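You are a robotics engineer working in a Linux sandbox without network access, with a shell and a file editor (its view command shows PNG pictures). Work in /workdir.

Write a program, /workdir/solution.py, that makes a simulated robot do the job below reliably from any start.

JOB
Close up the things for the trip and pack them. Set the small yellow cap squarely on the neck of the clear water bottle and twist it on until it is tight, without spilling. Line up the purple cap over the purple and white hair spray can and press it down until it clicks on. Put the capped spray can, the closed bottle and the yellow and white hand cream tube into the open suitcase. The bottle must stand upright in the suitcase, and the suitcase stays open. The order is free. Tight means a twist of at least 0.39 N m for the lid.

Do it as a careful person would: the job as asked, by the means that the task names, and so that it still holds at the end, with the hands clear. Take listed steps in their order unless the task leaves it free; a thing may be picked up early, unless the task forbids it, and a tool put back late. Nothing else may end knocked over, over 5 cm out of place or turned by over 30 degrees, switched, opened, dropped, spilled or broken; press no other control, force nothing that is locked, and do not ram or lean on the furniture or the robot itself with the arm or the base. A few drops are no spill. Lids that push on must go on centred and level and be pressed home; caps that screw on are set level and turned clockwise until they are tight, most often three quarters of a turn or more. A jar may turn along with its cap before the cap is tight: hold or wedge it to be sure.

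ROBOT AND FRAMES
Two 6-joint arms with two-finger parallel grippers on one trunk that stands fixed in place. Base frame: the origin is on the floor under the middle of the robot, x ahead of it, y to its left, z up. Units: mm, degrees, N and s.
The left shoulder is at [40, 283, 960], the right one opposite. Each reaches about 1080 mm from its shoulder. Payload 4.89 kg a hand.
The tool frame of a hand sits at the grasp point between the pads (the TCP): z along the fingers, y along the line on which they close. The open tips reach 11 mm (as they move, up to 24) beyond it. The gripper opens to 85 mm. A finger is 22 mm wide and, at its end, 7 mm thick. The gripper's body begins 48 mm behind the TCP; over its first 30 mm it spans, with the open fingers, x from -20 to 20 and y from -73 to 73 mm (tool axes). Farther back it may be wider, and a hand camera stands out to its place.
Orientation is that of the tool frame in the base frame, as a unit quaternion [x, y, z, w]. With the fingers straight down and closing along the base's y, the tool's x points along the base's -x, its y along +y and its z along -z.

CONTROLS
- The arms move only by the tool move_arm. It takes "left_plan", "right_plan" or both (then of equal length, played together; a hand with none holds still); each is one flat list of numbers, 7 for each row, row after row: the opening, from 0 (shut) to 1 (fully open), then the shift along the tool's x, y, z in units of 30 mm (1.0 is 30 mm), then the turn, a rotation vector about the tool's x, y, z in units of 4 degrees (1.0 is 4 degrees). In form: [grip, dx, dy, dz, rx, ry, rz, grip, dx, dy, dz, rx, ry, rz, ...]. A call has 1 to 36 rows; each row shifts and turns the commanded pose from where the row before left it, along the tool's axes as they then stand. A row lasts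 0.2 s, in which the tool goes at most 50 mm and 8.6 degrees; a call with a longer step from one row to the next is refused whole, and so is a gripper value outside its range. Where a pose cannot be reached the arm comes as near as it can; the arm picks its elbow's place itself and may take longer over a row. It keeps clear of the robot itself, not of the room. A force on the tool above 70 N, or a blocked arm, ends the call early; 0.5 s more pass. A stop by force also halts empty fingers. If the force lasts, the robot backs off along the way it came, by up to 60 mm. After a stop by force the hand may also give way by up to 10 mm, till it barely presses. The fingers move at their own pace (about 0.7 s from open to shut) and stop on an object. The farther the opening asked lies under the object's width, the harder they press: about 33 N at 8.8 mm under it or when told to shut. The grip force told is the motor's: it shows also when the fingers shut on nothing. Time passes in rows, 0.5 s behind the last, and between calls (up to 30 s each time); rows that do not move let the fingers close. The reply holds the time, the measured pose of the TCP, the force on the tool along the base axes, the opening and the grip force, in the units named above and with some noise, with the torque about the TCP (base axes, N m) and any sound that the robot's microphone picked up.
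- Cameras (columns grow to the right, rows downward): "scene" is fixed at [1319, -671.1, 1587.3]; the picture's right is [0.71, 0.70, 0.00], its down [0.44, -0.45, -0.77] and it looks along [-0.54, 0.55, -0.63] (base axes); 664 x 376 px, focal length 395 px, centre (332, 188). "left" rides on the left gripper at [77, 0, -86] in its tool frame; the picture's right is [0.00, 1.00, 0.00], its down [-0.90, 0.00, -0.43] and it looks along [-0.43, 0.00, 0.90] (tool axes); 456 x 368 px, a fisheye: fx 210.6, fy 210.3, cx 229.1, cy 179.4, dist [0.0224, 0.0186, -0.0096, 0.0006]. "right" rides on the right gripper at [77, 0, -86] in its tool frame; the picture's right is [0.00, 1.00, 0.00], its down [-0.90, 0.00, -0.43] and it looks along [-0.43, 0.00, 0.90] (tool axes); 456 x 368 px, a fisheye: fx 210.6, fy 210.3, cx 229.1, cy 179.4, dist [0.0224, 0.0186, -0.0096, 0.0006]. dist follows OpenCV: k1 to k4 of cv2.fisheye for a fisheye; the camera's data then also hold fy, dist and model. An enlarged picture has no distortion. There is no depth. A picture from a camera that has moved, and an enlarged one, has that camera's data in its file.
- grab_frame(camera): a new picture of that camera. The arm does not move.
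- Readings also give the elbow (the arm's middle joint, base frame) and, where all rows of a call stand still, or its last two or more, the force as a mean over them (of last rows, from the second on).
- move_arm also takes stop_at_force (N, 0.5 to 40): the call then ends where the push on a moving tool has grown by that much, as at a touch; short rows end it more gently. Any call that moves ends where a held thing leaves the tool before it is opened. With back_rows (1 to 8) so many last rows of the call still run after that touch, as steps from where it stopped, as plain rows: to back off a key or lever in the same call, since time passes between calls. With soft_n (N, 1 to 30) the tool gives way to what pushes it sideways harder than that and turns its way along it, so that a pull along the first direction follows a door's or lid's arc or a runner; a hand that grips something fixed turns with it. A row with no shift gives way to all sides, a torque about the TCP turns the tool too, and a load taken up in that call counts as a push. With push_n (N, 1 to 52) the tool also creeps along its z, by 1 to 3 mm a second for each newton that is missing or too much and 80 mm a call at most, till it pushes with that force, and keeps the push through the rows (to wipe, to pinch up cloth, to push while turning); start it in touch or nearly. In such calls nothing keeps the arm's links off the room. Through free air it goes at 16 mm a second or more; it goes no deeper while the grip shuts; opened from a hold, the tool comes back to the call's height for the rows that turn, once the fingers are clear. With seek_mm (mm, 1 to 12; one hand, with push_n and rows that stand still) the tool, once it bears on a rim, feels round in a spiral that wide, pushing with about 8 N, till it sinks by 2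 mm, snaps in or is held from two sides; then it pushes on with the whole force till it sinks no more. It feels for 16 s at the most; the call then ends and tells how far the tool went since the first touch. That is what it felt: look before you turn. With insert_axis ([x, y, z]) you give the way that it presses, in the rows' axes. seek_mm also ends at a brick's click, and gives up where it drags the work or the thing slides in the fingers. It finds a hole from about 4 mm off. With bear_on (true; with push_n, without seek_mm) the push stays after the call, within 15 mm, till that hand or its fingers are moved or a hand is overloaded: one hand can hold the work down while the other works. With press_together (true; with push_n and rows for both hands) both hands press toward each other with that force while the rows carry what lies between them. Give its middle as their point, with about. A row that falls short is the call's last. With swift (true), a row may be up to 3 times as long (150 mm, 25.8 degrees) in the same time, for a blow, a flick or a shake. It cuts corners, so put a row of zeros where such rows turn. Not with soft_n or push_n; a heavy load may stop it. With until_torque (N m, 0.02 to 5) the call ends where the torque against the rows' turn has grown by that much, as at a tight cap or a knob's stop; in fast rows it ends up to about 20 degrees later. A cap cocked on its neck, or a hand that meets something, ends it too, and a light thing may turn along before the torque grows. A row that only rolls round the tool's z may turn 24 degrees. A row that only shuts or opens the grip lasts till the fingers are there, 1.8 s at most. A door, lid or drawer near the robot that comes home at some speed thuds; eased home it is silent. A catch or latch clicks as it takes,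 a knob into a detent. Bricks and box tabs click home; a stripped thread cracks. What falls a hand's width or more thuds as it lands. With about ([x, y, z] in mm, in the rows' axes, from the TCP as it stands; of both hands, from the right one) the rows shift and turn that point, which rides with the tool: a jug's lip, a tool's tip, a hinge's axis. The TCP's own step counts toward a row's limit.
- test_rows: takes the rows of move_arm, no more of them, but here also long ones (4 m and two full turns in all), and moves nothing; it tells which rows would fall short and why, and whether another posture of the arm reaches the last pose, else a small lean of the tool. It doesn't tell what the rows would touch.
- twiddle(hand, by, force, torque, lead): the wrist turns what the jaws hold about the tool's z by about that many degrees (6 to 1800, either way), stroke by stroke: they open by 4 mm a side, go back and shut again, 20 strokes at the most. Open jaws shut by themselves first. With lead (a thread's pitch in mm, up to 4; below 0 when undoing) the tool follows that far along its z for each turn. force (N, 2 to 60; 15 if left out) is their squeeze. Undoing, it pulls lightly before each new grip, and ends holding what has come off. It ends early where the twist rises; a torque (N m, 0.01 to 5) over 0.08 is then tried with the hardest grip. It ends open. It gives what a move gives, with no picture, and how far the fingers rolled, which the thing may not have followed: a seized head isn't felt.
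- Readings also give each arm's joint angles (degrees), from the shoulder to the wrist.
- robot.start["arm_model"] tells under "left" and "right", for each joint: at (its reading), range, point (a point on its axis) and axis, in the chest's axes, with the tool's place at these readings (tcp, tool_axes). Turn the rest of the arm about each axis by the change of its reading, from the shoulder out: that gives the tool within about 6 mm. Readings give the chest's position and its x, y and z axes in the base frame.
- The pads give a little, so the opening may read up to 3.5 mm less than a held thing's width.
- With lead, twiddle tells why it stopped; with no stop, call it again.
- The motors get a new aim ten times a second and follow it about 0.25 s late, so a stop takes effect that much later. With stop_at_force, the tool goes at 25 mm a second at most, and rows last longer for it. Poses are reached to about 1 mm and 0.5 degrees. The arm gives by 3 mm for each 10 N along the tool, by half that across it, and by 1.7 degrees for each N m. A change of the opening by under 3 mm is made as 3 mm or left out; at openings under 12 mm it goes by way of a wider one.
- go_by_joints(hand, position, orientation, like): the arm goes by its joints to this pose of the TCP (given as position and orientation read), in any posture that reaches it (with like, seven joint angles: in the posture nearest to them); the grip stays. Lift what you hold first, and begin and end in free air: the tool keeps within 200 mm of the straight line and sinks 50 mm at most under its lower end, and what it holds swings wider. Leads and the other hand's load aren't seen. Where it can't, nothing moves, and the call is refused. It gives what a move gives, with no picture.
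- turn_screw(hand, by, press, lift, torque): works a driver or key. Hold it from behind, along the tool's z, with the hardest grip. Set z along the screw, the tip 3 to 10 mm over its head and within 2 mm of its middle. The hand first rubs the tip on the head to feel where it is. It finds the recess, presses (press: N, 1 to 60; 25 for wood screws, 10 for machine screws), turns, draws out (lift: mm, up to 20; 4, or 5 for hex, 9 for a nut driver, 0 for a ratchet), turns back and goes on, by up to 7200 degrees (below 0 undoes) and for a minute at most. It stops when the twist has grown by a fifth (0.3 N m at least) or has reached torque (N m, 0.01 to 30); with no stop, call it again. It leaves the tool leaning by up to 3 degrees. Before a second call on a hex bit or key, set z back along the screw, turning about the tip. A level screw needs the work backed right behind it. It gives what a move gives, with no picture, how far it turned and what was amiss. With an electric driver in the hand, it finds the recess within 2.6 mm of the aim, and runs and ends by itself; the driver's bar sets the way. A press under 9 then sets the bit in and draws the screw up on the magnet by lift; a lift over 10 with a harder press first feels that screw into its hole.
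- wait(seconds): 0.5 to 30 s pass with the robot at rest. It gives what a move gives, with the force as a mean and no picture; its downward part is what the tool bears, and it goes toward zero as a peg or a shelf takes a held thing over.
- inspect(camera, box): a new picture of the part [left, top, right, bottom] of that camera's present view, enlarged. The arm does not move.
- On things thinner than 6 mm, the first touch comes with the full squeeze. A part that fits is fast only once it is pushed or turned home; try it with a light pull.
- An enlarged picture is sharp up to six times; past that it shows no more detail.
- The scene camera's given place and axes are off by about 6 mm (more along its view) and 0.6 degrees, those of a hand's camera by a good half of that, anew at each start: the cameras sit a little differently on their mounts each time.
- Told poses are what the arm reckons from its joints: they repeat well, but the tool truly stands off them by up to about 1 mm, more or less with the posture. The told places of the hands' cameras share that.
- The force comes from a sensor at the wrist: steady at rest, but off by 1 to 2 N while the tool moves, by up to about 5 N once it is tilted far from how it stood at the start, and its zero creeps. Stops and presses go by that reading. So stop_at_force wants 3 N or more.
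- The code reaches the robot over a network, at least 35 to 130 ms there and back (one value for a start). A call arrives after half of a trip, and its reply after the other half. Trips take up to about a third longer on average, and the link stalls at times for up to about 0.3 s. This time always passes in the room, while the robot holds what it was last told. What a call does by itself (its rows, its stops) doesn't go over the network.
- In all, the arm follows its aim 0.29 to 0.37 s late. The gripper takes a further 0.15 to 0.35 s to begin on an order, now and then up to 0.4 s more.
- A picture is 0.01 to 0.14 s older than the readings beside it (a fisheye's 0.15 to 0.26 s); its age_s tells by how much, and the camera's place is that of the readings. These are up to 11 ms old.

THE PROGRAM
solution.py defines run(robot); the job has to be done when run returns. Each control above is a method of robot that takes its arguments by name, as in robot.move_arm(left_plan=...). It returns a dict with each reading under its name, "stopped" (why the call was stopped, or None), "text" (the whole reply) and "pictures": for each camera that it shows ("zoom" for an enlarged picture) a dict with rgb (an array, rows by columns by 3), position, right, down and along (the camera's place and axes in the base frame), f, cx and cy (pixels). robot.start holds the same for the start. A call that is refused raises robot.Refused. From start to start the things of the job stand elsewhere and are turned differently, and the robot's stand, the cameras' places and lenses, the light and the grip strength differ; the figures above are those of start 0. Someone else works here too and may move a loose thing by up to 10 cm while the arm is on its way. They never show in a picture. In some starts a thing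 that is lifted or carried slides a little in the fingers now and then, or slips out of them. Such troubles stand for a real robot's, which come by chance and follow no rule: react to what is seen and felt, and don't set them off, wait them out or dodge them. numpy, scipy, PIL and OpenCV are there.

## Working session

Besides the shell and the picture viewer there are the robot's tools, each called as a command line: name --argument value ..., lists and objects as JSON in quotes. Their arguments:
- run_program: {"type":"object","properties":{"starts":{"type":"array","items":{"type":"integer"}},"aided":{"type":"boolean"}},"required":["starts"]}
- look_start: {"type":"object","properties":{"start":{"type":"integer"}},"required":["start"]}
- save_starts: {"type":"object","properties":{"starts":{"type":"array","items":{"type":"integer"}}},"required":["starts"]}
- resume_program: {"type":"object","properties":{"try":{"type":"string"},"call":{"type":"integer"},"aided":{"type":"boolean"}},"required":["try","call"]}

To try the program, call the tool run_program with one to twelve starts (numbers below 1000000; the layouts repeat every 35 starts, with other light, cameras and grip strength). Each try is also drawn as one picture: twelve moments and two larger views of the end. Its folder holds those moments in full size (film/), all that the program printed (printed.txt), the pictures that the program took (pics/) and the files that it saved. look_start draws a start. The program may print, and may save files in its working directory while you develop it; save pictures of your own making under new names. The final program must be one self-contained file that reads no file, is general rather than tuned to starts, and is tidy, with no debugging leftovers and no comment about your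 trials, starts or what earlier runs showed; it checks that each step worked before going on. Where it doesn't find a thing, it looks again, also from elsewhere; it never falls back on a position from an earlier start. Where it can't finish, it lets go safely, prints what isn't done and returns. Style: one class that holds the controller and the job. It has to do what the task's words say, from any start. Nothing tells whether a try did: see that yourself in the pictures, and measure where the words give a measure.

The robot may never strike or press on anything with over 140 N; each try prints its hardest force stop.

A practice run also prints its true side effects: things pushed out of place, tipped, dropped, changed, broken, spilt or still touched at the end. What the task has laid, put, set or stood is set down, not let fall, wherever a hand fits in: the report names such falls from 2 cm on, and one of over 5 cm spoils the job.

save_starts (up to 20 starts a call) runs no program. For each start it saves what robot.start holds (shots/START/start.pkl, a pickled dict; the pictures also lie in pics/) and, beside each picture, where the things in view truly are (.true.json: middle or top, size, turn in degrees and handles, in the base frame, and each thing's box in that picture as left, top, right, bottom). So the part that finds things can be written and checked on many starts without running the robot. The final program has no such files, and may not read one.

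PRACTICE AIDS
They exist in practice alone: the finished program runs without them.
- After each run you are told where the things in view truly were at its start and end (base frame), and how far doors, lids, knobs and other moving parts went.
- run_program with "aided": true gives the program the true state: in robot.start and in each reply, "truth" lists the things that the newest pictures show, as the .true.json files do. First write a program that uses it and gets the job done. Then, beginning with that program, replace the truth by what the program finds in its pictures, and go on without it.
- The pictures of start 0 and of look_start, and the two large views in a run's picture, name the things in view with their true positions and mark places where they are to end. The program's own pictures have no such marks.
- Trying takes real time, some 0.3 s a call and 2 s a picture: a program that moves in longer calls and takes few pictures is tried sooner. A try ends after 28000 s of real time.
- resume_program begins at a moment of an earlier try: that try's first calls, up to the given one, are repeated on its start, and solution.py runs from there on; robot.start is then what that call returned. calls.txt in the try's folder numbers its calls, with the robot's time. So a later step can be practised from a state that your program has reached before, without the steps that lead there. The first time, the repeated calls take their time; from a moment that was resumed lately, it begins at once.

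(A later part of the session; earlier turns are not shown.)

run_program --starts '[224,225,226,227,228,229,230,231,232,233,234,235]'

```text
start 224: the program ran to its end; ended at 366 s after 199 calls; force stops 0; side effects: none; picture: runs/024_start224/film.png
truly, at the start (base frame, mm): water bottle middle [773.0, -136.0, 886.0], turned 59.0 degrees; hair spray can middle [842.0, 148.0, 857.0], turned -35.0 degrees; weekend case top [1050.0, -200.0, 786.0], turned 0.0 degrees; hand cream tube middle [734.0, 447.0, 850.0], turned -37.0 degrees; hair spray button middle [842.0, 148.0, 931.0], slid to -0.0 (shut 0.0, open 3.0); lid middle [690.0, -230.0, 786.0], turned 0.0 degrees
truly, at the end (base frame, mm): water bottle middle [971.0, -355.0, 892.0], turned 46.0 degrees; hair spray can middle [995.0, -209.0, 863.0], turned 25.0 degrees; weekend case top [1050.0, -200.0, 786.0], turned 0.0 degrees; hand cream tube middle [966.0, -49.0, 856.0], turned -114.0 degrees
truly, parts that move: hair spray button slides from 0 (shut) to 3 (open) mm: -0 at the start, -0 to -0 on the way, -0 at the end; left hasp turns from 0 (shut) to 100 (open) degrees: 100 at the start, 100 to 100 on the way, 100 at the end; right hasp turns from 0 (shut) to 100 (open) degrees: 100 at the start, 100 to 100 on the way, 100 at the end; iron heat dial turns from 0 (shut) to 270 (open) degrees: 0 at the start, 0 to 0 on the way, 0 at the end; case lid turns from 0 (shut) to 102 (open) degrees: 102 at the start, 102 to 102 on the way, 102 at the end; right table drawer slides from 0 (shut) to 340 (open) mm: -0 at the start, -0 to -0 on the way, -0 at the end; water mister trigger turns from 0 (shut) to 20 (open) degrees: -0 at the start, -0 to -0 on the way,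 -0 at the end; desk fan vanes turns from 0 (shut) to 180 (open) degrees: 0 at the start, 0 to 0 on the way, 0 at the end
next: pack the tube
next: put the cap on the can
next: pack the can
next: move the bottle to a better place
next: screw the lid on the bottle
the lid is tight with a twist of 0.54 N m
next: pack the bottle
the job is done

start 225: the program ran to its end; ended at 708 s after 310 calls; force stops 0; side effects: none; picture: runs/024_start225/film.png
truly, at the start (base frame, mm): water bottle middle [651.0, -158.0, 886.0], turned -88.0 degrees; hair spray can middle [821.0, 131.0, 857.0], turned 118.0 degrees; weekend case top [1000.0, -250.0, 786.0], turned 0.0 degrees; hand cream tube middle [706.0, 282.0, 850.0], turned 44.0 degrees; lid middle [640.0, -280.0, 786.0], turned 0.0 degrees; right hasp middle [794.0, -410.0, 873.0], turned to 100.0 degrees (shut 0.0, open 100.0); hair spray button middle [821.0, 131.0, 931.0], slid to -0.0 (shut 0.0, open 3.0); wash bag middle [700.0, -530.0, 822.0]; left hasp middle [794.0, -90.0, 873.0], turned to 100.0 degrees (shut 0.0, open 100.0); lid middle [660.0, -20.0, 801.0], turned 0.0 degrees
truly, at the end (base frame, mm): water bottle middle [655.0, -160.0, 886.0], turned -84.0 degrees; hair spray can middle [1021.0, -248.0, 863.0], turned 177.0 degrees; hand cream tube middle [916.0, -93.0, 856.0], turned 65.0 degrees; wash bag middle [700.0, -530.0, 822.0]; right hasp middle [794.0, -410.0, 873.0], turned to 100.0 degrees (shut 0.0, open 100.0)
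truly, parts that move: right hasp turns from 0 (shut) to 100 (open) degrees: 100 at the start, 100 to 100 on the way, 100 at the end; hair spray button slides from 0 (shut) to 3 (open) mm: -0 at the start, -0 to -0 on the way, -0 at the end; left hasp turns from 0 (shut) to 100 (open) degrees: 100 at the start, 100 to 100 on the way, 100 at the end; right table drawer slides from 0 (shut) to 340 (open) mm: -0 at the start, -0 to -0 on the way, -0 at the end; iron heat dial turns from 0 (shut) to 270 (open) degrees: 0 at the start, 0 to 0 on the way, 0 at the end; middle table drawer slides from 0 (shut) to 340 (open) mm: 0 at the start, 0 to 0 on the way, 0 at the end; case lid turns from 0 (shut) to 102 (open) degrees: 102 at the start, 102 to 102 on the way, 102 at the end; water mister trigger turns from 0 (shut) to 20 (open) degrees: -0 at the start, -0 to -0 on the way, -0 at the end
next: pack the tube
next: put the cap on the can
next: pack the can
next: screw the lid on the bottle
could not screw the lid on the bottle: the right arm stopped: stopped in row 9 (right hand): the held thing left the tool; the commanded pose is now the measured one
next: screw the lid on the bottle
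could not screw the lid on the bottle: the lid does not sit on the neck
next: screw the lid on the bottle
could not screw the lid on the bottle: the lid does not sit on the neck
next: screw the lid on the bottle
could not screw the lid on the bottle: the lid does not sit on the neck
next: screw the lid on the bottle
could not screw the lid on the bottle: the lid does not sit on the neck
not done: close the bottle, pack the bottle

start 226: the program ran to its end; ended at 370 s after 198 calls; force stops 0; side effects: none; picture: runs/024_start226/film.png
truly, at the start (base frame, mm): water bottle middle [706.0, -143.0, 886.0], turned 47.0 degrees; hair spray can middle [591.0, 79.0, 857.0], turned 42.0 degrees; weekend case top [1000.0, -250.0, 786.0], turned 0.0 degrees; hand cream tube middle [654.0, 325.0, 850.0], turned -30.0 degrees; hair spray button middle [591.0, 79.0, 931.0], slid to -0.0 (shut 0.0, open 3.0); lid middle [640.0, -280.0, 786.0], turned 0.0 degrees; right hasp middle [794.0, -410.0, 873.0], turned to 100.0 degrees (shut 0.0, open 100.0); left hasp middle [794.0, -90.0, 873.0], turned to 100.0 degrees (shut 0.0, open 100.0); lid middle [660.0, -20.0, 801.0], turned 0.0 degrees
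truly, at the end (base frame, mm): water bottle middle [929.0, -400.0, 892.0], turned 34.0 degrees; hair spray can middle [1001.0, -252.0, 863.0], turned 66.0 degrees; weekend case top [1000.0, -250.0, 786.0], turned 0.0 degrees; hand cream tube middle [1001.0, -133.0, 856.0], turned -58.0 degrees; wash bag middle [700.0, -530.0, 822.0]; right hasp middle [794.0, -410.0, 873.0], turned to 100.0 degrees (shut 0.0, open 100.0)
truly, parts that move: hair spray button slides from 0 (shut) to 3 (open) mm: -0 at the start, -0 to -0 on the way, -0 at the end; right hasp turns from 0 (shut) to 100 (open) degrees: 100 at the start, 100 to 100 on the way, 100 at the end; left hasp turns from 0 (shut) to 100 (open) degrees: 100 at the start, 100 to 100 on the way, 100 at the end; iron heat dial turns from 0 (shut) to 270 (open) degrees: 0 at the start, 0 to 0 on the way, 0 at the end; case lid turns from 0 (shut) to 102 (open) degrees: 102 at the start, 102 to 102 on the way, 102 at the end; right table drawer slides from 0 (shut) to 340 (open) mm: -0 at the start, -0 to -0 on the way, -0 at the end; water mister trigger turns from 0 (shut) to 20 (open) degrees: -0 at the start, -0 to -0 on the way, -0 at the end; desk fan vanes turns from 0 (shut) to 180 (open) degrees: 0 at the start, 0 to 0 on the way, 0 at the end
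next: pack the tube
next: put the cap on the can
next: pack the can
next: move the bottle to a better place
next: screw the lid on the bottle
the lid is tight with a twist of 0.57 N m
next: pack the bottle
the job is done

start 227: the program ran to its end; ended at 393 s after 199 calls; force stops 0; side effects: none; picture: runs/024_start227/film.png
truly, at the start (base frame, mm): water bottle middle [635.0, -54.0, 886.0], turned 8.0 degrees; hair spray can middle [652.0, 154.0, 857.0], turned -86.0 degrees; weekend case top [1035.0, -261.0, 786.0], turned -4.0 degrees; hand cream tube middle [640.0, 299.0, 850.0], turned -19.0 degrees; hair spray button middle [652.0, 154.0, 931.0], slid to -0.0 (shut 0.0, open 3.0)
truly, at the end (base frame, mm): water bottle middle [1043.0, -407.0, 892.0], turned -16.0 degrees; hair spray can middle [1023.0, -265.0, 863.0], turned -62.0 degrees; weekend case top [1035.0, -261.0, 786.0], turned -3.0 degrees; hand cream tube middle [954.0, -139.0, 856.0], turned -81.0 degrees
truly, parts that move: hair spray button slides from 0 (shut) to 3 (open) mm: -0 at the start, -0 to -0 on the way, -0 at the end; left hasp turns from 0 (shut) to 100 (open) degrees: 100 at the start, 100 to 100 on the way, 100 at the end; right hasp turns from 0 (shut) to 100 (open) degrees: 100 at the start, 100 to 100 on the way, 100 at the end; iron heat dial turns from 0 (shut) to 270 (open) degrees: 0 at the start, 0 to 0 on the way, 0 at the end; case lid turns from 0 (shut) to 102 (open) degrees: 102 at the start, 102 to 102 on the way, 102 at the end; right table drawer slides from 0 (shut) to 340 (open) mm: -0 at the start, -0 to -0 on the way, -0 at the end; water mister trigger turns from 0 (shut) to 20 (open) degrees: -0 at the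 start, -0 to -0 on the way, -0 at the end; desk fan vanes turns from 0 (shut) to 180 (open) degrees: 0 at the start, 0 to 0 on the way, 0 at the end
next: pack the tube
next: move the cap to a better place
next: put the cap on the can
next: pack the can
next: screw the lid on the bottle
the lid is tight with a twist of 0.54 N m
next: pack the bottle
the job is done

start 228: the program ran to its end; ended at 374 s after 199 calls; force stops 0; side effects: none; picture: runs/024_start228/film.png
truly, at the start (base frame, mm): water bottle middle [703.0, -317.0, 886.0], turned 156.0 degrees; hair spray can middle [758.0, 353.0, 857.0], turned -80.0 degrees; weekend case top [1024.0, -178.0, 786.0], turned 2.0 degrees; hand cream tube middle [815.0, 158.0, 850.0], turned 29.0 degrees; hair spray button middle [758.0, 353.0, 931.0], slid to -0.0 (shut 0.0, open 3.0); lid middle [690.0, -230.0, 786.0], turned 0.0 degrees; left hasp middle [814.0, -24.0, 873.0], turned to 100.0 degrees (shut 0.0, open 100.0); lid middle [710.0, 30.0, 801.0], turned 0.0 degrees; right hasp middle [823.0, -344.0, 873.0], turned to 100.0 degrees (shut 0.0, open 100.0)
truly, at the end (base frame, mm): water bottle middle [977.0, -327.0, 892.0], turned 157.0 degrees; hair spray can middle [1019.0, -182.0, 863.0], turned -56.0 degrees; weekend case top [1024.0, -178.0, 786.0], turned 2.0 degrees; hand cream tube middle [942.0, -105.0, 856.0], turned 78.0 degrees
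truly, parts that move: hair spray button slides from 0 (shut) to 3 (open) mm: -0 at the start, -0 to -0 on the way, -0 at the end; left hasp turns from 0 (shut) to 100 (open) degrees: 100 at the start, 100 to 100 on the way, 100 at the end; right hasp turns from 0 (shut) to 100 (open) degrees: 100 at the start, 100 to 100 on the way, 100 at the end; iron heat dial turns from 0 (shut) to 270 (open) degrees: 0 at the start, 0 to 0 on the way, 0 at the end; case lid turns from 0 (shut) to 102 (open) degrees: 102 at the start, 102 to 102 on the way, 102 at the end; middle table drawer slides from 0 (shut) to 340 (open) mm: 0 at the start, 0 to 0 on the way, 0 at the end; right table drawer slides from 0 (shut) to 340 (open) mm: -0 at the start, -0 to -0 on the way, -0 at the end; water mister trigger turns from 0 (shut) to 20 (open) degrees: -0 at the start, -0 to -0 on the way, -0 at the end
next: pack the tube
next: put the cap on the can
next: pack the can
next: move the lid to a better place
next: screw the lid on the bottle
the lid is tight with a twist of 0.54 N m
next: pack the bottle
the job is done

start 229: the program ran to its end; ended at 466 s after 244 calls; force stops 0; side effects: none; picture: runs/024_start229/film.png
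truly, at the start (base frame, mm): water bottle middle [688.0, -235.0, 886.0], turned -105.0 degrees; hair spray can middle [907.0, 101.0, 857.0], turned 27.0 degrees; weekend case top [1050.0, -300.0, 786.0], turned 0.0 degrees; hand cream tube middle [644.0, 17.0, 850.0], turned -88.0 degrees; lid middle [690.0, -330.0, 786.0], turned 0.0 degrees; hair spray button middle [907.0, 101.0, 931.0], slid to -0.0 (shut 0.0, open 3.0); lid middle [710.0, -70.0, 801.0], turned 0.0 degrees
truly, at the end (base frame, mm): water bottle middle [975.0, -441.0, 892.0], turned -106.0 degrees; hair spray can middle [1073.0, -291.0, 863.0], turned 40.0 degrees; weekend case top [1050.0, -300.0, 786.0], turned 0.0 degrees; hand cream tube middle [1019.0, -179.0, 856.0], turned -35.0 degrees
truly, parts that move: hair spray button slides from 0 (shut) to 3 (open) mm: -0 at the start, -0 to -0 on the way, -0 at the end; left hasp turns from 0 (shut) to 100 (open) degrees: 100 at the start, 100 to 100 on the way, 100 at the end; right hasp turns from 0 (shut) to 100 (open) degrees: 100 at the start, 100 to 100 on the way, 100 at the end; right table drawer slides from 0 (shut) to 340 (open) mm: -0 at the start, -0 to -0 on the way, -0 at the end; iron heat dial turns from 0 (shut) to 270 (open) degrees: 0 at the start, 0 to 0 on the way, 0 at the end; case lid turns from 0 (shut) to 102 (open) degrees: 102 at the start, 102 to 102 on the way, 102 at the end; middle table drawer slides from 0 (shut) to 340 (open) mm: 0 at the start, 0 to 0 on the way, 0 at the end; water mister trigger turns from 0 (shut) to 20 (open) degrees: -0 at the start, -0 to -0 on the way, -0 at the end
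next: pack the tube
next: move the can to a better place
next: put the cap on the can
could not put the cap on the can: the left arm stopped: stopped in row 12 (left hand): the held thing left the tool; the commanded pose is now the measured one
next: screw the lid on the bottle
the lid is tight with a twist of 0.61 N m
next: pack the bottle
next: put the cap on the can
next: pack the can
the job is done

start 230: the program ran to its end; ended at 376 s after 201 calls; force stops 0; side effects: none; picture: runs/024_start230/film.png
truly, at the start (base frame, mm): water bottle middle [728.0, -391.0, 886.0], turned -20.0 degrees; hair spray can middle [766.0, -1.0, 857.0], turned 39.0 degrees; weekend case top [1000.0, -300.0, 786.0], turned 0.0 degrees; hand cream tube middle [709.0, 295.0, 850.0], turned 47.0 degrees; right hasp middle [794.0, -460.0, 873.0], turned to 100.0 degrees (shut 0.0, open 100.0); lid middle [640.0, -330.0, 786.0], turned 0.0 degrees; hair spray button middle [766.0, -1.0, 931.0], slid to -0.0 (shut 0.0, open 3.0); wash bag middle [700.0, -580.0, 822.0]; left hasp middle [794.0, -140.0, 873.0], turned to 100.0 degrees (shut 0.0, open 100.0)
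truly, at the end (base frame, mm): water bottle middle [923.0, -443.0, 892.0], turned -38.0 degrees; hair spray can middle [1025.0, -299.0, 863.0], turned 76.0 degrees; weekend case top [1000.0, -300.0, 786.0], turned 0.0 degrees; hand cream tube middle [916.0, -146.0, 856.0], turned 67.0 degrees
truly, parts that move: right hasp turns from 0 (shut) to 100 (open) degrees: 100 at the start, 100 to 100 on the way, 100 at the end; hair spray button slides from 0 (shut) to 3 (open) mm: -0 at the start, -0 to -0 on the way, -0 at the end; left hasp turns from 0 (shut) to 100 (open) degrees: 100 at the start, 100 to 100 on the way, 100 at the end; iron heat dial turns from 0 (shut) to 270 (open) degrees: 0 at the start, 0 to 0 on the way, 0 at the end; case lid turns from 0 (shut) to 102 (open) degrees: 102 at the start, 102 to 102 on the way, 102 at the end; right table drawer slides from 0 (shut) to 340 (open) mm: -0 at the start, -0 to -0 on the way, -0 at the end; water mister trigger turns from 0 (shut) to 20 (open) degrees: -0 at the start, -0 to -0 on the way, -0 at the end; desk fan vanes turns from 0 (shut) to 180 (open) degrees: 0 at the start, 0 to 0 on the way, 0 at the end
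next: pack the tube
next: put the cap on the can
next: pack the can
next: move the bottle to a better place
next: screw the lid on the bottle
the lid is tight with a twist of 0.58 N m
next: pack the bottle
the job is done

start 231: the program ran to its end; ended at 412 s after 215 calls; force stops 0; side effects: none; picture: runs/024_start231/film.png
truly, at the start (base frame, mm): water bottle middle [646.0, -200.0, 886.0], turned -30.0 degrees; hair spray can middle [709.0, 277.0, 857.0], turned -60.0 degrees; weekend case top [1000.0, -250.0, 786.0], turned 0.0 degrees; hand cream tube middle [655.0, 414.0, 850.0], turned -110.0 degrees; hair spray button middle [709.0, 277.0, 931.0], slid to -0.0 (shut 0.0, open 3.0)
truly, at the end (base frame, mm): water bottle middle [928.0, -397.0, 892.0], turned -38.0 degrees; hair spray can middle [1003.0, -250.0, 863.0], turned -37.0 degrees; weekend case top [1000.0, -250.0, 786.0], turned 0.0 degrees; hand cream tube middle [923.0, -96.0, 856.0], turned -113.0 degrees; wash bag middle [700.0, -530.0, 822.0]; right hasp middle [794.0, -410.0, 873.0], turned to 100.0 degrees (shut 0.0, open 100.0)
truly, parts that move: hair spray button slides from 0 (shut) to 3 (open) mm: -0 at the start, -0 to -0 on the way, -0 at the end; right hasp turns from 0 (shut) to 100 (open) degrees: 100 at the start, 100 to 100 on the way, 100 at the end; left hasp turns from 0 (shut) to 100 (open) degrees: 100 at the start, 100 to 100 on the way, 100 at the end; iron heat dial turns from 0 (shut) to 270 (open) degrees: 0 at the start, 0 to 0 on the way, 0 at the end; case lid turns from 0 (shut) to 102 (open) degrees: 102 at the start, 102 to 102 on the way, 102 at the end; middle table drawer slides from 0 (shut) to 340 (open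) mm: 0 at the start, 0 to 0 on the way, 0 at the end; right table drawer slides from 0 (shut) to 340 (open) mm: -0 at the start, -0 to -0 on the way, -0 at the end; water mister trigger turns from 0 (shut) to 20 (open) degrees: -0 at the start, -0 to -0 on the way, -0 at the end
next: pack the tube
next: put the cap on the can
next: pack the can
next: move the lid to a better place
next: move the lid to a better place
next: screw the lid on the bottle
the lid is tight with a twist of 0.56 N m
next: pack the bottle
the job is done

start 232: the program ran to its end; ended at 338 s after 178 calls; force stops 0; side effects: none; picture: runs/024_start232/film.png
truly, at the start (base frame, mm): water bottle middle [624.0, -173.0, 886.0], turned -128.0 degrees; hair spray can middle [786.0, 77.0, 857.0], turned -46.0 degrees; weekend case top [1000.0, -250.0, 786.0], turned 0.0 degrees; hand cream tube middle [640.0, 183.0, 850.0], turned -137.0 degrees; hair spray button middle [786.0, 77.0, 931.0], slid to -0.0 (shut 0.0, open 3.0); lid middle [640.0, -280.0, 786.0], turned 0.0 degrees; lid middle [660.0, -20.0, 801.0], turned 0.0 degrees; left hasp middle [794.0, -90.0, 873.0], turned to 100.0 degrees (shut 0.0, open 100.0); right hasp middle [794.0, -410.0, 873.0], turned to 100.0 degrees (shut 0.0, open 100.0)
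truly, at the end (base frame, mm): water bottle middle [926.0, -401.0, 892.0], turned -143.0 degrees; hair spray can middle [998.0, -253.0, 863.0], turned 26.0 degrees; weekend case top [1000.0, -250.0, 786.0], turned 0.0 degrees; hand cream tube middle [918.0, -98.0, 856.0], turned -69.0 degrees; wash bag middle [700.0, -530.0, 822.0]; right hasp middle [794.0, -410.0, 873.0], turned to 100.0 degrees (shut 0.0, open 100.0)
truly, parts that move: hair spray button slides from 0 (shut) to 3 (open) mm: -0 at the start, -0 to -0 on the way, -0 at the end; left hasp turns from 0 (shut) to 100 (open) degrees: 100 at the start, 100 to 100 on the way, 100 at the end; right hasp turns from 0 (shut) to 100 (open) degrees: 100 at the start, 100 to 100 on the way, 100 at the end; right table drawer slides from 0 (shut) to 340 (open) mm: -0 at the start, -0 to -0 on the way, -0 at the end; iron heat dial turns from 0 (shut) to 270 (open) degrees: 0 at the start, 0 to 0 on the way, 0 at the end; case lid turns from 0 (shut) to 102 (open) degrees: 102 at the start, 102 to 102 on the way, 102 at the end; water mister trigger turns from 0 (shut) to 20 (open) degrees: -0 at the start, -0 to -0 on the way, -0 at the end; desk fan vanes turns from 0 (shut) to 180 (open) degrees: 0 at the start, 0 to 0 on the way, 0 at the end
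next: pack the tube
next: put the cap on the can
next: pack the can
next: screw the lid on the bottle
the lid is tight with a twist of 0.58 N m
next: pack the bottle
the job is done

start 233: the program ran to its end; ended at 416 s after 215 calls; force stops 0; side effects: none; picture: runs/024_start233/film.png
truly, at the start (base frame, mm): water bottle middle [583.0, -137.0, 886.0], turned -117.0 degrees; hair spray can middle [697.0, 226.0, 857.0], turned -42.0 degrees; weekend case top [1000.0, -200.0, 786.0], turned 0.0 degrees; hand cream tube middle [798.0, 200.0, 850.0], turned 154.0 degrees; hair spray button middle [697.0, 226.0, 931.0], slid to -0.0 (shut 0.0, open 3.0); lid middle [660.0, 30.0, 801.0], turned 0.0 degrees; lid middle [640.0, -230.0, 786.0], turned 0.0 degrees; right hasp middle [794.0, -360.0, 873.0], turned to 100.0 degrees (shut 0.0, open 100.0); left hasp middle [794.0, -40.0, 873.0], turned to 100.0 degrees (shut 0.0, open 100.0)
truly, at the end (base frame, mm): water bottle middle [996.0, -349.0, 892.0], turned -118.0 degrees; hair spray can middle [992.0, -203.0, 863.0], turned -5.0 degrees; weekend case top [1000.0, -200.0, 786.0], turned 0.0 degrees; hand cream tube middle [916.0, -86.0, 856.0], turned -87.0 degrees; wash bag middle [700.0, -480.0, 822.0]; right hasp middle [794.0, -360.0, 873.0], turned to 100.0 degrees (shut 0.0, open 100.0)
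truly, parts that move: hair spray button slides from 0 (shut) to 3 (open) mm: -0 at the start, -0 to -0 on the way, -0 at the end; right hasp turns from 0 (shut) to 100 (open) degrees: 100 at the start, 100 to 100 on the way, 100 at the end; left hasp turns from 0 (shut) to 100 (open) degrees: 100 at the start, 100 to 100 on the way, 100 at the end; iron heat dial turns from 0 (shut) to 270 (open) degrees: 0 at the start, 0 to 0 on the way, 0 at the end; case lid turns from 0 (shut) to 102 (open) degrees: 102 at the start, 102 to 102 on the way, 102 at the end; middle table drawer slides from 0 (shut) to 340 (open) mm: 0 at the start, 0 to 0 on the way, 0 at the end; right table drawer slides from 0 (shut) to 340 (open) mm: -0 at the start, -0 to -0 on the way, -0 at the end; water mister trigger turns from 0 (shut) to 20 (open) degrees: -0 at the start, -0 to -0 on the way, -0 at the end
next: pack the tube
next: put the cap on the can
next: pack the can
next: screw the lid on the bottle
could not screw the lid on the bottle: the lid does not sit on the neck
next: screw the lid on the bottle
the lid is tight with a twist of 0.56 N m
next: pack the bottle
the job is done

start 234: the program ran to its end; ended at 398 s after 200 calls; force stops 0; side effects: none; picture: runs/024_start234/film.png
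truly, at the start (base frame, mm): water bottle middle [696.0, -170.0, 886.0], turned 167.0 degrees; hair spray can middle [858.0, 64.0, 857.0], turned -108.0 degrees; weekend case top [1050.0, -250.0, 786.0], turned 0.0 degrees; hand cream tube middle [775.0, 333.0, 850.0], turned -30.0 degrees
truly, at the end (base frame, mm): water bottle middle [1041.0, -403.0, 892.0], turned 156.0 degrees; hair spray can middle [961.0, -255.0, 863.0], turned -108.0 degrees; weekend case top [1050.0, -250.0, 786.0], turned 0.0 degrees; hand cream tube middle [1016.0, -177.0, 856.0], turned -30.0 degrees
truly, parts that move: left hasp turns from 0 (shut) to 100 (open) degrees: 100 at the start, 100 to 100 on the way, 100 at the end; hair spray button slides from 0 (shut) to 3 (open) mm: -0 at the start, -0 to -0 on the way, -0 at the end; right hasp turns from 0 (shut) to 100 (open) degrees: 100 at the start, 100 to 100 on the way, 100 at the end; iron heat dial turns from 0 (shut) to 270 (open) degrees: 0 at the start, 0 to 0 on the way, 0 at the end; case lid turns from 0 (shut) to 102 (open) degrees: 102 at the start, 102 to 102 on the way, 102 at the end; right table drawer slides from 0 (shut) to 340 (open) mm: -0 at the start, -0 to -0 on the way, -0 at the end; water mister trigger turns from 0 (shut) to 20 (open) degrees: -0 at the start, -0 to -0 on the way, -0 at the end; desk fan vanes turns from 0 (shut) to 180 (open) degrees: 0 at the start, 0 to 0 on the way, 0 at the end
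next: pack the tube
next: screw the lid on the bottle
the lid is tight with a twist of 0.55 N m
next: pack the bottle
next: move the can to a better place
next: put the cap on the can
next: pack the can
the job is done

start 235: the program ran to its end; ended at 1068 s after 652 calls; force stops 0; side effects: none; picture: runs/024_start235/film.png
truly, at the start (base frame, mm): water bottle middle [812.0, -243.0, 886.0], turned 25.0 degrees; hair spray can middle [712.0, 316.0, 857.0], turned -162.0 degrees; weekend case top [1100.0, -200.0, 786.0], turned 0.0 degrees; hand cream tube middle [907.0, 204.0, 850.0], turned 32.0 degrees; hair spray button middle [712.0, 316.0, 931.0], slid to -0.0 (shut 0.0, open 3.0)
truly, at the end (base frame, mm): water bottle middle [1071.0, -347.0, 892.0], turned 48.0 degrees; hair spray can middle [1010.0, -281.0, 863.0], turned 172.0 degrees; weekend case top [1100.0, -200.0, 786.0], turned 0.0 degrees; hand cream tube middle [985.0, -158.0, 856.0], turned 107.0 degrees
truly, parts that move: hair spray button slides from 0 (shut) to 3 (open) mm: -0 at the start, -0 to -0 on the way, -0 at the end; left hasp turns from 0 (shut) to 100 (open) degrees: 100 at the start, 100 to 100 on the way, 100 at the end; right hasp turns from 0 (shut) to 100 (open) degrees: 100 at the start, 100 to 100 on the way, 100 at the end; middle table drawer slides from 0 (shut) to 340 (open) mm: 0 at the start, 0 to 0 on the way, 0 at the end; case lid turns from 0 (shut) to 102 (open) degrees: 102 at the start, 102 to 102 on the way, 102 at the end; right table drawer slides from 0 (shut) to 340 (open) mm: -0 at the start, -0 to -0 on the way, -0 at the end; water mister trigger turns from 0 (shut) to 20 (open) degrees: -0 at the start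, -0 to -0 on the way, -0 at the end; iron heat dial turns from 0 (shut) to 270 (open) degrees: 0 at the start, 0 to 0 on the way, 0 at the end
next: put the cap on the can
next: pack the can
next: move the tube to a better place
next: move the tube to a better place
next: move the tube to a better place
next: move the tube to a better place
next: move the tube to a better place
next: move the tube to a better place
next: move the tube to a better place
next: move the tube to a better place
next: move the tube to a better place
next: move the tube to a better place
next: move the tube to a better place
next: move the tube to a better place
next: move the tube to a better place
next: move the tube to a better place
next: move the tube to a better place
next: move the tube to a better place
next: move the tube to a better place
next: move the tube to a better place
next: move the tube to a better place
next: move the tube to a better place
next: move the tube to a better place
next: move the tube to a better place
next: move the tube to a better place
could not move the tube to a better place: the left arm stopped: stopped in row 7 (left hand): the held thing left the tool; the commanded pose is now the measured one
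next: pack the tube
next: move the lid to a better place
next: screw the lid on the bottle
the lid is tight with a twist of 0.60 N m
next: pack the bottle
the job is done
```

```bash
cd /workdir
awk '/next: screw/{p=1} p' runs/024_start225/log.txt | grep -v -E "inspect|grab_frame" | cut -c1-200 | head -95
```

```text
next: screw the lid on the bottle
    #114 224.9 r n=1  p=[490.5, -401.2, 1201.9] F=[1.0, 2.0, -0.4] Tz=-0.09 w=62.1 g=0.0 q7=-47.2 
    #115 228.0 r n=12  p=[644.6, -279.0, 944.3] F=[0.4, 0.7, 0.7] Tz=0.05 w=62.1 g=0.1 q7=-35.3 
  find lid v1 s=0.73 at [ 640. -281.  786.] yaw 0 moved 4.9 
    #117 229.4 r n=3  p=[643.9, -278.6, 884.2] F=[0.8, 0.5, -0.2] Tz=0.02 w=62.1 g=0.1 q7=-35.0 
  find lid v1 s=0.67 at [ 640. -281.  786.] yaw 0 moved 0.1 
  find lid v2 s=0.70 at [ 640. -281.  786.] yaw 0 moved 0.1 
    #119 232.0 r n=8  p=[640.2, -281.1, 804.8] F=[0.7, 0.4, 0.3] Tz=0.02 w=62.1 g=0.1 q7=-35.8 
    #120 234.1 r n=1  p=[640.2, -281.1, 804.8] F=[0.9, 0.3, 0.3] Tz=0.02 w=31.5 g=26.8 q7=-35.8 
    #121 236.2 r n=7  p=[639.7, -281.6, 848.8] F=[0.2, -0.2, -0.2] Tz=0.0 w=31.5 g=26.3 q7=-35.2 
    #122 238.4 r n=30  p=[640.0, -278.3, 943.0] F=[0.3, 0.5, -0.1] Tz=0.01 w=4.5 g=1.9 q7=-38.1 ['heard: thud', 'stopped in row 9 (right hand): the held thing left the tool']
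could not screw the lid on the bottle: the right arm stopped: stopped in row 9 (right hand): the held thing left the tool; the commanded pose is now the measured one
    #123 239.9 r n=1  p=[639.9, -278.2, 943.2] F=[0.3, 0.5, -0.5] Tz=0.02 w=62.4 g=0.1 q7=-38.2 
    #124 241.8 r n=6  p=[639.4, -278.7, 1023.0] F=[0.3, 0.1, -0.4] Tz=-0.02 w=62.4 g=0.1 q7=-38.2 
    #125 244.3 r n=9  p=[489.9, -399.1, 1200.3] F=[1.2, 0.3, -0.5] Tz=0.02 w=62.4 g=0.1 q7=-46.4 
    #132 248.2 l n=13  p=[870.3, 62.5, 1141.6] F=[-1.4, 0.9, 1.1] Tz=0.09 w=14.1 g=0.1 q7=-62.5 
    #135 251.7 l n=13  p=[488.6, 398.7, 1200.1] F=[-1.0, 0.9, 0.0] Tz=-0.05 w=14.1 g=0.0 q7=-46.4 
    #136 254.8 r n=12  p=[833.9, -114.4, 1175.2] F=[0.6, -0.1, 0.1] Tz=0.0 w=62.4 g=0.0 q7=0.1 
    #139 258.1 r n=12  p=[490.6, -400.1, 1198.1] F=[0.7, 1.5, 0.4] Tz=-0.07 w=62.4 g=0.0 q7=-46.9 
  find tube v4 s=0.31 at [918. -95. 856.] yaw 64 moved 0.4 
  find bottle v6 s=0.30 at [ 655. -158.  888.] yaw 0 moved 1.3 
    #140 262.8 l n=15  p=[883.1, -63.7, 1102.9] F=[-2.3, 1.0, 1.1] Tz=0.11 w=14.1 g=0.1 q7=-28.4 
    #143 266.7 l n=15  p=[489.8, 400.4, 1196.5] F=[-0.4, 1.3, -0.3] Tz=-0.07 w=14.1 g=0.0 q7=-47.1 
    #144 270.5 r n=11  p=[871.0, -186.7, 1156.4] F=[1.0, 0.7, -0.2] Tz=-0.08 w=62.4 g=0.2 q7=30.4 
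    #147 273.6 r n=11  p=[488.1, -398.0, 1197.7] F=[0.4, 0.6, 0.2] Tz=-0.06 w=62.4 g=0.0 q7=-46.2 
  find can v4 s=0.39 at [1023. -251.  869.] yaw 150 moved 0.8 
  find lid v6 s=0.49 at [ 660. -268.  786.] yaw 0 moved 23.0 
  planned in 0.0s
next: screw the lid on the bottle
    #148 275.9 r n=1  p=[488.5, -398.1, 1198.2] F=[0.3, 1.1, 0.1] Tz=-0.08 w=62.4 g=0.1 q7=-46.1 
    #149 279.8 r n=16  p=[660.8, -267.1, 943.9] F=[0.5, 0.3, -0.5] Tz=0.03 w=62.4 g=0.1 q7=37.8 
  find lid v1 s=0.76 at [ 658. -268.  786.] yaw 0 moved 2.1 
    #151 281.3 r n=3  p=[660.7, -267.9, 884.6] F=[0.9, 0.5, -0.2] Tz=0.04 w=62.4 g=0.1 q7=37.7 
  find lid v1 s=0.69 at [ 658. -268.  786.] yaw 0 moved 0.1 
  find lid v2 s=0.73 at [ 658. -268.  786.] yaw 0 moved 0.1 
    #153 283.8 r n=8  p=[658.0, -268.4, 805.3] F=[0.3, 0.7, 0.6] Tz=0.04 w=62.4 g=0.1 q7=37.6 
    #154 285.3 r n=1  p=[658.1, -268.4, 804.6] F=[0.6, 0.5, 0.4] Tz=0.06 w=30.9 g=27.2 q7=37.6 
    #155 287.4 r n=7  p=[658.2, -268.5, 849.8] F=[0.1, 0.2, -0.6] Tz=0.0 w=30.9 g=26.8 q7=37.6 
    #156 295.4 r n=36  p=[627.6, -154.8, 1102.2] F=[0.2, -0.3, -0.4] Tz=-0.01 w=30.9 g=26.8 q7=-157.6 
    #157 296.3 r n=1  p=[627.7, -152.6, 1102.3] F=[-0.2, 0.5, -0.9] Tz=0.02 w=30.9 g=27.3 q7=-159.0 
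    #158 298.4 l n=1  p=[490.1, 400.9, 1196.9] F=[-1.0, 0.4, -1.1] Tz=0.0 w=85.2 g=0.1 q7=-47.0 
    #159 301.7 l n=13  p=[647.1, -77.1, 1127.5] F=[-2.7, 0.7, 1.1] Tz=0.27 w=85.2 g=0.0 q7=-57.6 
  find bottle v1 s=0.51 at [ 653. -160.  888.] yaw 0 moved 3.7 
    #161 304.6 l n=10  p=[647.2, -77.8, 899.0] F=[-3.4, 1.1, 2.6] Tz=0.41 w=85.2 g=0.1 q7=-40.6 
  find bottle v1 s=0.35 at [ 653. -161.  888.] yaw 0 moved 0.8 
  find bottle v2 s=0.43 at [ 653. -160.  888.] yaw 0 moved 0.7 
    #163 307.3 l n=8  p=[651.5, -155.8, 873.7] F=[-3.6, 1.9, 2.6] Tz=0.43 w=85.2 g=0.1 q7=-32.5 
    #164 309.2 l n=1  p=[651.7, -155.8, 873.9] F=[-4.8, 2.7, 2.7] Tz=0.53 w=61.2 g=26.6 q7=-32.4 
    #165 310.7 r n=4  p=[627.8, -153.8, 1062.2] F=[0.6, -0.1, -0.8] Tz=0.03 w=30.9 g=26.6 q7=-159.0 
  locate top of bottle s=0.50 [ 652.44 -160.08    0.      1.  ] 
    #167 312.5 r n=5  p=[652.5, -160.0, 1038.7] F=[0.3, 0.9, -0.5] Tz=0.04 w=30.9 g=26.6 q7=-160.6 
    #168 313.6 r n=2  p=[652.5, -160.2, 1024.1] F=[1.2, 0.2, 0.2] Tz=0.04 w=30.9 g=27.2 q7=-160.0 
    #169 315.4 r n=10 {'stop_at_force': 5} p=[652.4, -160.3, 1017.9] F=[1.2, 1.1, 1.4] Tz=0.02 w=30.9 g=26.6 q7=-160.0 ['touch']
    #170 332.7 r n=2 {'push_n': 10, 'seek_mm': 5} p=[654.6, -155.3, 1017.9] F=[-3.2, 0.4, 9.6] Tz=0.03 w=30.9 g=26.7 q7=-159.7 ['the right tool went since the first touch: [2.2, 5.1, 0.0]']
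    #171 349.6 r n=2 {'push_n': 10, 'seek_mm': 5} p=[656.8, -150.2, 1017.7] F=[-2.3, 1.5, 9.1] Tz=-0.01 w=30.9 g=26.8 q7=-159.3 ['the right tool went since the first touch: [2.3, 5.1, -0.1]']
could not screw the lid on the bottle: the lid does not sit on the neck
    #172 351.8 r n=7  p=[657.7, -150.9, 1039.4] F=[-0.8, 0.3, 0.0] Tz=0.02 w=30.9 g=27.0 q7=-159.3 
    #173 353.3 l n=1  p=[651.8, -155.7, 874.0] F=[-3.4, 1.1, 2.7] Tz=0.41 w=84.9 g=0.0 q7=-32.4 
    #174 355.2 l n=6  p=[643.6, -80.1, 897.6] F=[-3.5, 1.2, 2.5] Tz=0.42 w=84.9 g=0.1 q7=-41.1 
    #175 359.9 l n=20  p=[489.4, 400.6, 1200.1] F=[-1.3, 0.3, 0.3] Tz=0.03 w=84.9 g=0.0 q7=-47.5 
    #176 368.2 r n=36  p=[658.3, -268.1, 837.6] F=[0.7, 0.3, -0.1] Tz=0.01 w=30.9 g=26.7 q7=35.8 
    #177 369.1 r n=1  p=[658.2, -268.5, 834.4] F=[0.4, -0.3, -0.5] Tz=0.04 w=30.9 g=26.8 q7=37.2 
    #178 373.3 r n=28 {'stop_at_force': 4.0} p=[658.7, -268.1, 804.9] F=[0.4, 0.4, 1.1] Tz=0.03 w=30.9 g=26.7 q7=37.2 ['touch']
    #179 374.8 r n=1  p=[658.7, -268.1, 805.0] F=[0.7, 0.2, 0.1] Tz=0.04 w=62.1 g=0.1 q7=37.2 
    #180 376.7 r n=6  p=[658.4, -268.2, 885.0] F=[0.4, 0.9, -0.7] Tz=0.01 w=62.1 g=0.0 q7=37.2 
    #181 380.8 r n=17  p=[490.1, -398.0, 1200.2] F=[0.4, 1.5, -0.4] Tz=-0.11 w=62.1 g=0.0 q7=-46.3 
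  find bottle v6 s=0.28 at [ 657. -157.  888.] yaw 0 moved 5.2 
  find lid v6 s=0.49 at [ 658. -265.  786.] yaw 0 moved 3.0 
  planned in 0.1s
next: screw the lid on the bottle
    #188 383.0 r n=1  p=[490.2, -398.0, 1200.2] F=[0.5, 1.3, -0.6] Tz=-0.09 w=62.1 g=0.1 q7=-46.2 
    #189 387.0 r n=16  p=[658.7, -266.3, 944.2] F=[0.5, 0.7, 0.7] Tz=0.04 w=62.1 g=0.2 q7=38.0 
  find lid v1 s=0.76 at [ 656. -267.  786.] yaw 0 moved 2.7 
    #191 388.4 r n=3  p=[658.5, -264.8, 884.8] F=[0.1, 0.8, 0.4] Tz=0.02 w=62.1 g=0.0 q7=38.0 
  find lid v1 s=0.69 at [ 656. -267.  786.] yaw 0 moved 0.1 
  find lid v2 s=0.73 at [ 656. -267.  786.] yaw 0 moved 0.1 
    #193 391.0 r n=8  p=[656.4, -267.2, 804.7] F=[1.0, 0.4, -0.1] Tz=0.03 w=62.1 g=0.0 q7=37.7 
    #194 392.7 r n=1  p=[656.4, -267.2, 804.7] F=[1.0, 0.4, -0.2] Tz=0.03 w=30.9 g=27.2 q7=37.7 
    #195 394.8 r n=7  p=[656.3, -267.0, 849.2] F=[1.0, -1.2, -0.3] Tz=0.0 w=30.9 g=26.6 q7=37.9 
    #196 402.7 r n=36  p=[628.9, -156.5, 1099.6] F=[0.6, -0.4, -0.2] Tz=0.02 w=30.9 g=26.8 q7=-154.0 
    #197 403.8 r n=2  p=[628.7, -152.6, 1103.6] F=[0.2, 0.3, -0.5] Tz=0.0 w=30.9 g=26.8 q7=-158.9 
    #198 404.8 l n=1  p=[489.4, 400.7, 1199.9] F=[-1.1, 0.6, -0.7] Tz=-0.02 w=84.9 g=0.1 q7=-47.4 
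    #199 408.3 l n=13  p=[664.6, -77.2, 1126.8] F=[-2.9, 0.7, 2.5] Tz=0.31 w=84.9 g=0.1 q7=-75.1 
  find bottle v1 s=0.51 at [ 654. -159.  888.] yaw 0 moved 3.4 
    #201 410.6 l n=7  p=[664.8, -76.7, 898.0] F=[-3.4, 0.8, 2.9] Tz=0.43 w=84.9 g=0.0 q7=-71.9 
  find bottle v1 s=0.31 at [ 653. -161.  888.] yaw 0 moved 2.4 
  find bottle v2 s=0.42 at [ 653. -159.  888.] yaw 0 moved 2.2 
    #203 413.3 l n=8  p=[653.4, -154.0, 874.4] F=[-3.4, 1.5, 3.3] Tz=0.44 w=84.9 g=0.0 q7=-54.8 
    #204 415.5 l n=1  p=[653.8, -153.8, 874.6] F=[-2.3, 0.7, 2.3] Tz=0.41 w=60.9 g=26.1 q7=-54.7 
    #205 417.0 r n=4  p=[629.0, -152.9, 1062.5] F=[-0.2, 0.0, -0.4] Tz=0.02 w=30.9 g=26.6 q7=-159.3 
  locate top of bottle s=0.49 [ 653.53 -160.62    0.      1.  ] 
    #207 418.8 r n=5  p=[653.5, -160.8, 1038.2] F=[0.4, -0.5, -0.3] Tz=0.02 w=30.9 g=27.5 q7=-160.3 
    #208 419.9 r n=2  p=[653.4, -160.7, 1023.4] F=[0.3, 0.0, 0.5] Tz=0.04 w=30.9 g=26.9 q7=-160.0 
    #209 421.7 r n=10 {'stop_at_force': 5} p=[653.4, -160.7, 1018.9] F=[1.7, -0.2, -0.1] Tz=0.05 w=30.9 g=26.8 q7=-160.0 ['touch']
    #210 439.0 r n=2 {'push_n': 10, 'seek_mm': 5} p=[657.5, -159.1, 1018.7] F=[-1.5, 1.0, 6.1] Tz=0.01 w=30.9 g=26.2 q7=-159.5 ['the right tool went since the first touch: [4.0, 1.4, -0.2]']
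```

```bash
cd /workdir; awk '/next: screw/{p=1} p' runs/024_start233/log.txt | grep -v -E "inspect|grab_frame" | cut -c1-220 | grep -A9 "top of bottle"; grep -E "  plan |find tube v[26] " runs/024_start235/log.txt | cut -c1-120 | head -24;  grep -E "  plan .* 12 |find lid" runs/024_start231/log.txt | cut -c1-120 | tail -14
```

```text
  locate top of bottle s=0.53 [ 583.85 -137.47    0.      1.  ] 
    #132 260.9 r n=6  p=[584.2, -137.6, 1038.7] F=[-0.4, -0.5, 0.1] Tz=-0.02 w=31.2 g=26.8 q7=-159.8 
    #133 262.0 r n=2  p=[583.4, -137.8, 1024.5] F=[0.2, -0.3, 0.5] Tz=-0.03 w=31.2 g=27.2 q7=-160.0 
    #134 264.1 r n=10 {'stop_at_force': 5} p=[583.5, -137.6, 1015.6] F=[-0.1, -0.3, 1.2] Tz=-0.01 w=31.2 g=26.6 q7=-160.0 ['touch']
    #135 269.7 r n=2 {'push_n': 10, 'seek_mm': 5} p=[585.3, -137.2, 1008.9] F=[0.3, -0.6, 1.1] Tz=0.0 w=31.2 g=27.2 q7=-160.0 ['the right tool went since the first touch: [1.5, 0.6, -6.6]', 'stopped in row 2 (right hand)
could not screw the lid on the bottle: the lid does not sit on the neck
    #136 271.9 r n=7  p=[585.4, -137.1, 1034.2] F=[0.2, -0.3, -0.6] Tz=-0.05 w=31.2 g=26.8 q7=-160.0 
    #137 273.5 l n=1  p=[583.1, -131.8, 874.0] F=[0.0, 3.0, 0.6] Tz=-0.12 w=85.2 g=0.0 q7=-32.6 
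    #138 275.4 l n=6  p=[575.3, -56.4, 899.2] F=[-0.2, 2.5, 0.8] Tz=-0.08 w=85.2 g=0.1 q7=-43.2 
    #139 280.4 l n=21  p=[487.6, 399.9, 1199.5] F=[0.0, 1.1, 0.8] Tz=-0.1 w=85.2 g=0.1 q7=-46.9 
--
  locate top of bottle s=0.52 [ 583.61 -137.26    0.      1.  ] 
    #169 335.2 r n=6  p=[583.3, -137.6, 1038.3] F=[-0.2, -0.1, 0.4] Tz=-0.02 w=30.8 g=26.6 q7=-159.9 
    #170 336.4 r n=2  p=[584.3, -136.6, 1023.3] F=[0.0, 0.0, 0.4] Tz=-0.02 w=30.8 g=27.1 q7=-159.9 
    #171 339.1 r n=10 {'stop_at_force': 5} p=[584.4, -136.7, 1008.3] F=[0.2, -0.1, 0.7] Tz=-0.02 w=30.8 g=26.6 q7=-159.9 ['touch']
    #172 346.8 r n=36 {'push_n': 10, 'until_torque': 0.25} p=[583.8, -136.0, 999.4] F=[0.8, 0.0, 1.1] Tz=-0.43 w=30.8 g=26.8 q7=106.6 ['stopped in row 35 (right hand): the torque grew by the amount asked']
    #173 348.1 r n=3  p=[583.9, -135.9, 999.4] F=[0.1, -0.5, 0.7] Tz=0.17 w=30.8 g=26.8 q7=107.7 
    #174 349.5 r n=3  p=[583.9, -135.9, 999.3] F=[0.2, -0.3, 0.0] Tz=0.44 w=30.8 g=27.0 q7=110.6 
    #175 350.9 r n=3  p=[583.9, -135.9, 999.3] F=[0.0, -0.4, -0.1] Tz=0.48 w=30.8 g=26.8 q7=112.9 
    #176 352.3 r n=3  p=[583.9, -136.1, 999.3] F=[0.3, -0.1, -0.1] Tz=0.54 w=30.8 g=26.9 q7=115.6 
the lid is tight with a twist of 0.56 N m
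  find tube v6 s=0.39 at [909. 204. 850.] yaw 36 moved 0.8 
  plan right 143 50 [709. 312. 929.  36.  50.] [1005. -276.  935.   12.   50.]
  find tube v6 s=0.40 at [909. 204. 850.] yaw 36 moved 0.6 
  plan left 104 50 [905. 210. 890. -54.  50.] [837. 166. 890. -12.  50.]
  find tube v2 s=0.57 at [906. 206. 850.] yaw 33 moved 0.3 
  find tube v6 s=0.36 at [846. 161. 850.] yaw 74 moved 3.3 
  plan left 104 50 [839. 164. 890. -16.  50.] [837. 166. 890. -12.  50.]
  find tube v2 s=0.51 at [844. 163. 850.] yaw 77 moved 0.5 
  find tube v6 s=0.36 at [846. 162. 850.] yaw 75 moved 2.5 
  plan left 104 50 [838. 164. 890. -15.  50.] [837. 166. 890. -12.  50.]
  find tube v2 s=0.51 at [843. 163. 850.] yaw 75 moved 0.2 
  find tube v6 s=0.36 at [846. 163. 850.] yaw 78 moved 2.8 
  plan left 104 50 [839. 164. 890. -12.  50.] [837. 166. 890. -12.  50.]
  find tube v2 s=0.50 at [843. 164. 850.] yaw 83 moved 0.3 
  find tube v6 s=0.36 at [847. 162. 850.] yaw 74 moved 3.8 
  plan left 104 50 [840. 164. 890. -16.  50.] [837. 166. 890. -12.  50.]
  find tube v2 s=0.51 at [845. 163. 850.] yaw 76 moved 0.2 
  find tube v6 s=0.36 at [845. 164. 850.] yaw 76 moved 1.5 
  plan left 104 50 [838. 165. 890. -14.  50.] [837. 166. 890. -12.  50.]
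  find tube v2 s=0.51 at [844. 164. 850.] yaw 76 moved 0.2 
  find tube v6 s=0.36 at [847. 163. 850.] yaw 79 moved 3.1 
  plan left 104 50 [839. 164. 890. -11.  50.] [837. 166. 890. -12.  50.]
  find tube v2 s=0.50 at [844. 164. 850.] yaw 80 moved 0.5 
  find tube v6 s=0.36 at [847. 164. 850.] yaw 77 moved 3.4 
  find lid v6 s=0.48 at [ 640. -279.  786.] yaw 0 moved 0.4 
  find lid v6 s=0.47 at [ 639. -279.  786.] yaw 0 moved 0.4 
  find lid v6 s=0.45 at [ 640. -279.  786.] yaw 0 moved 0.2 
  plan right 12 25 [ 636. -286.  807.   60.   25.] [ 614. -288.  807.   36.   25.]
  find lid v1 s=0.74 at [ 639. -279.  786.] yaw 0 moved 0.4 
  find lid v1 s=0.65 at [ 640. -279.  786.] yaw 0 moved 0.6 
  find lid v2 s=0.69 at [ 639. -279.  786.] yaw 0 moved 0.3 
  find lid v6 s=0.48 at [ 620. -283.  786.] yaw 126 moved 1.0 
  plan left 12 25 [ 613. -285.  807.   12.   25.] [ 613. -285.  807.   12.   25.]
  find lid v1 s=0.55 at [ 622. -284.  786.] yaw 126 moved 1.7 
  find lid v6 s=0.48 at [ 620. -284.  786.] yaw 102 moved 0.3 
  find lid v1 s=0.74 at [ 619. -284.  786.] yaw 102 moved 1.4 
  find lid v1 s=0.73 at [ 618. -284.  786.] yaw 102 moved 0.1 
  find lid v2 s=0.74 at [ 618. -284.  786.] yaw 102 moved 0.0 
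```

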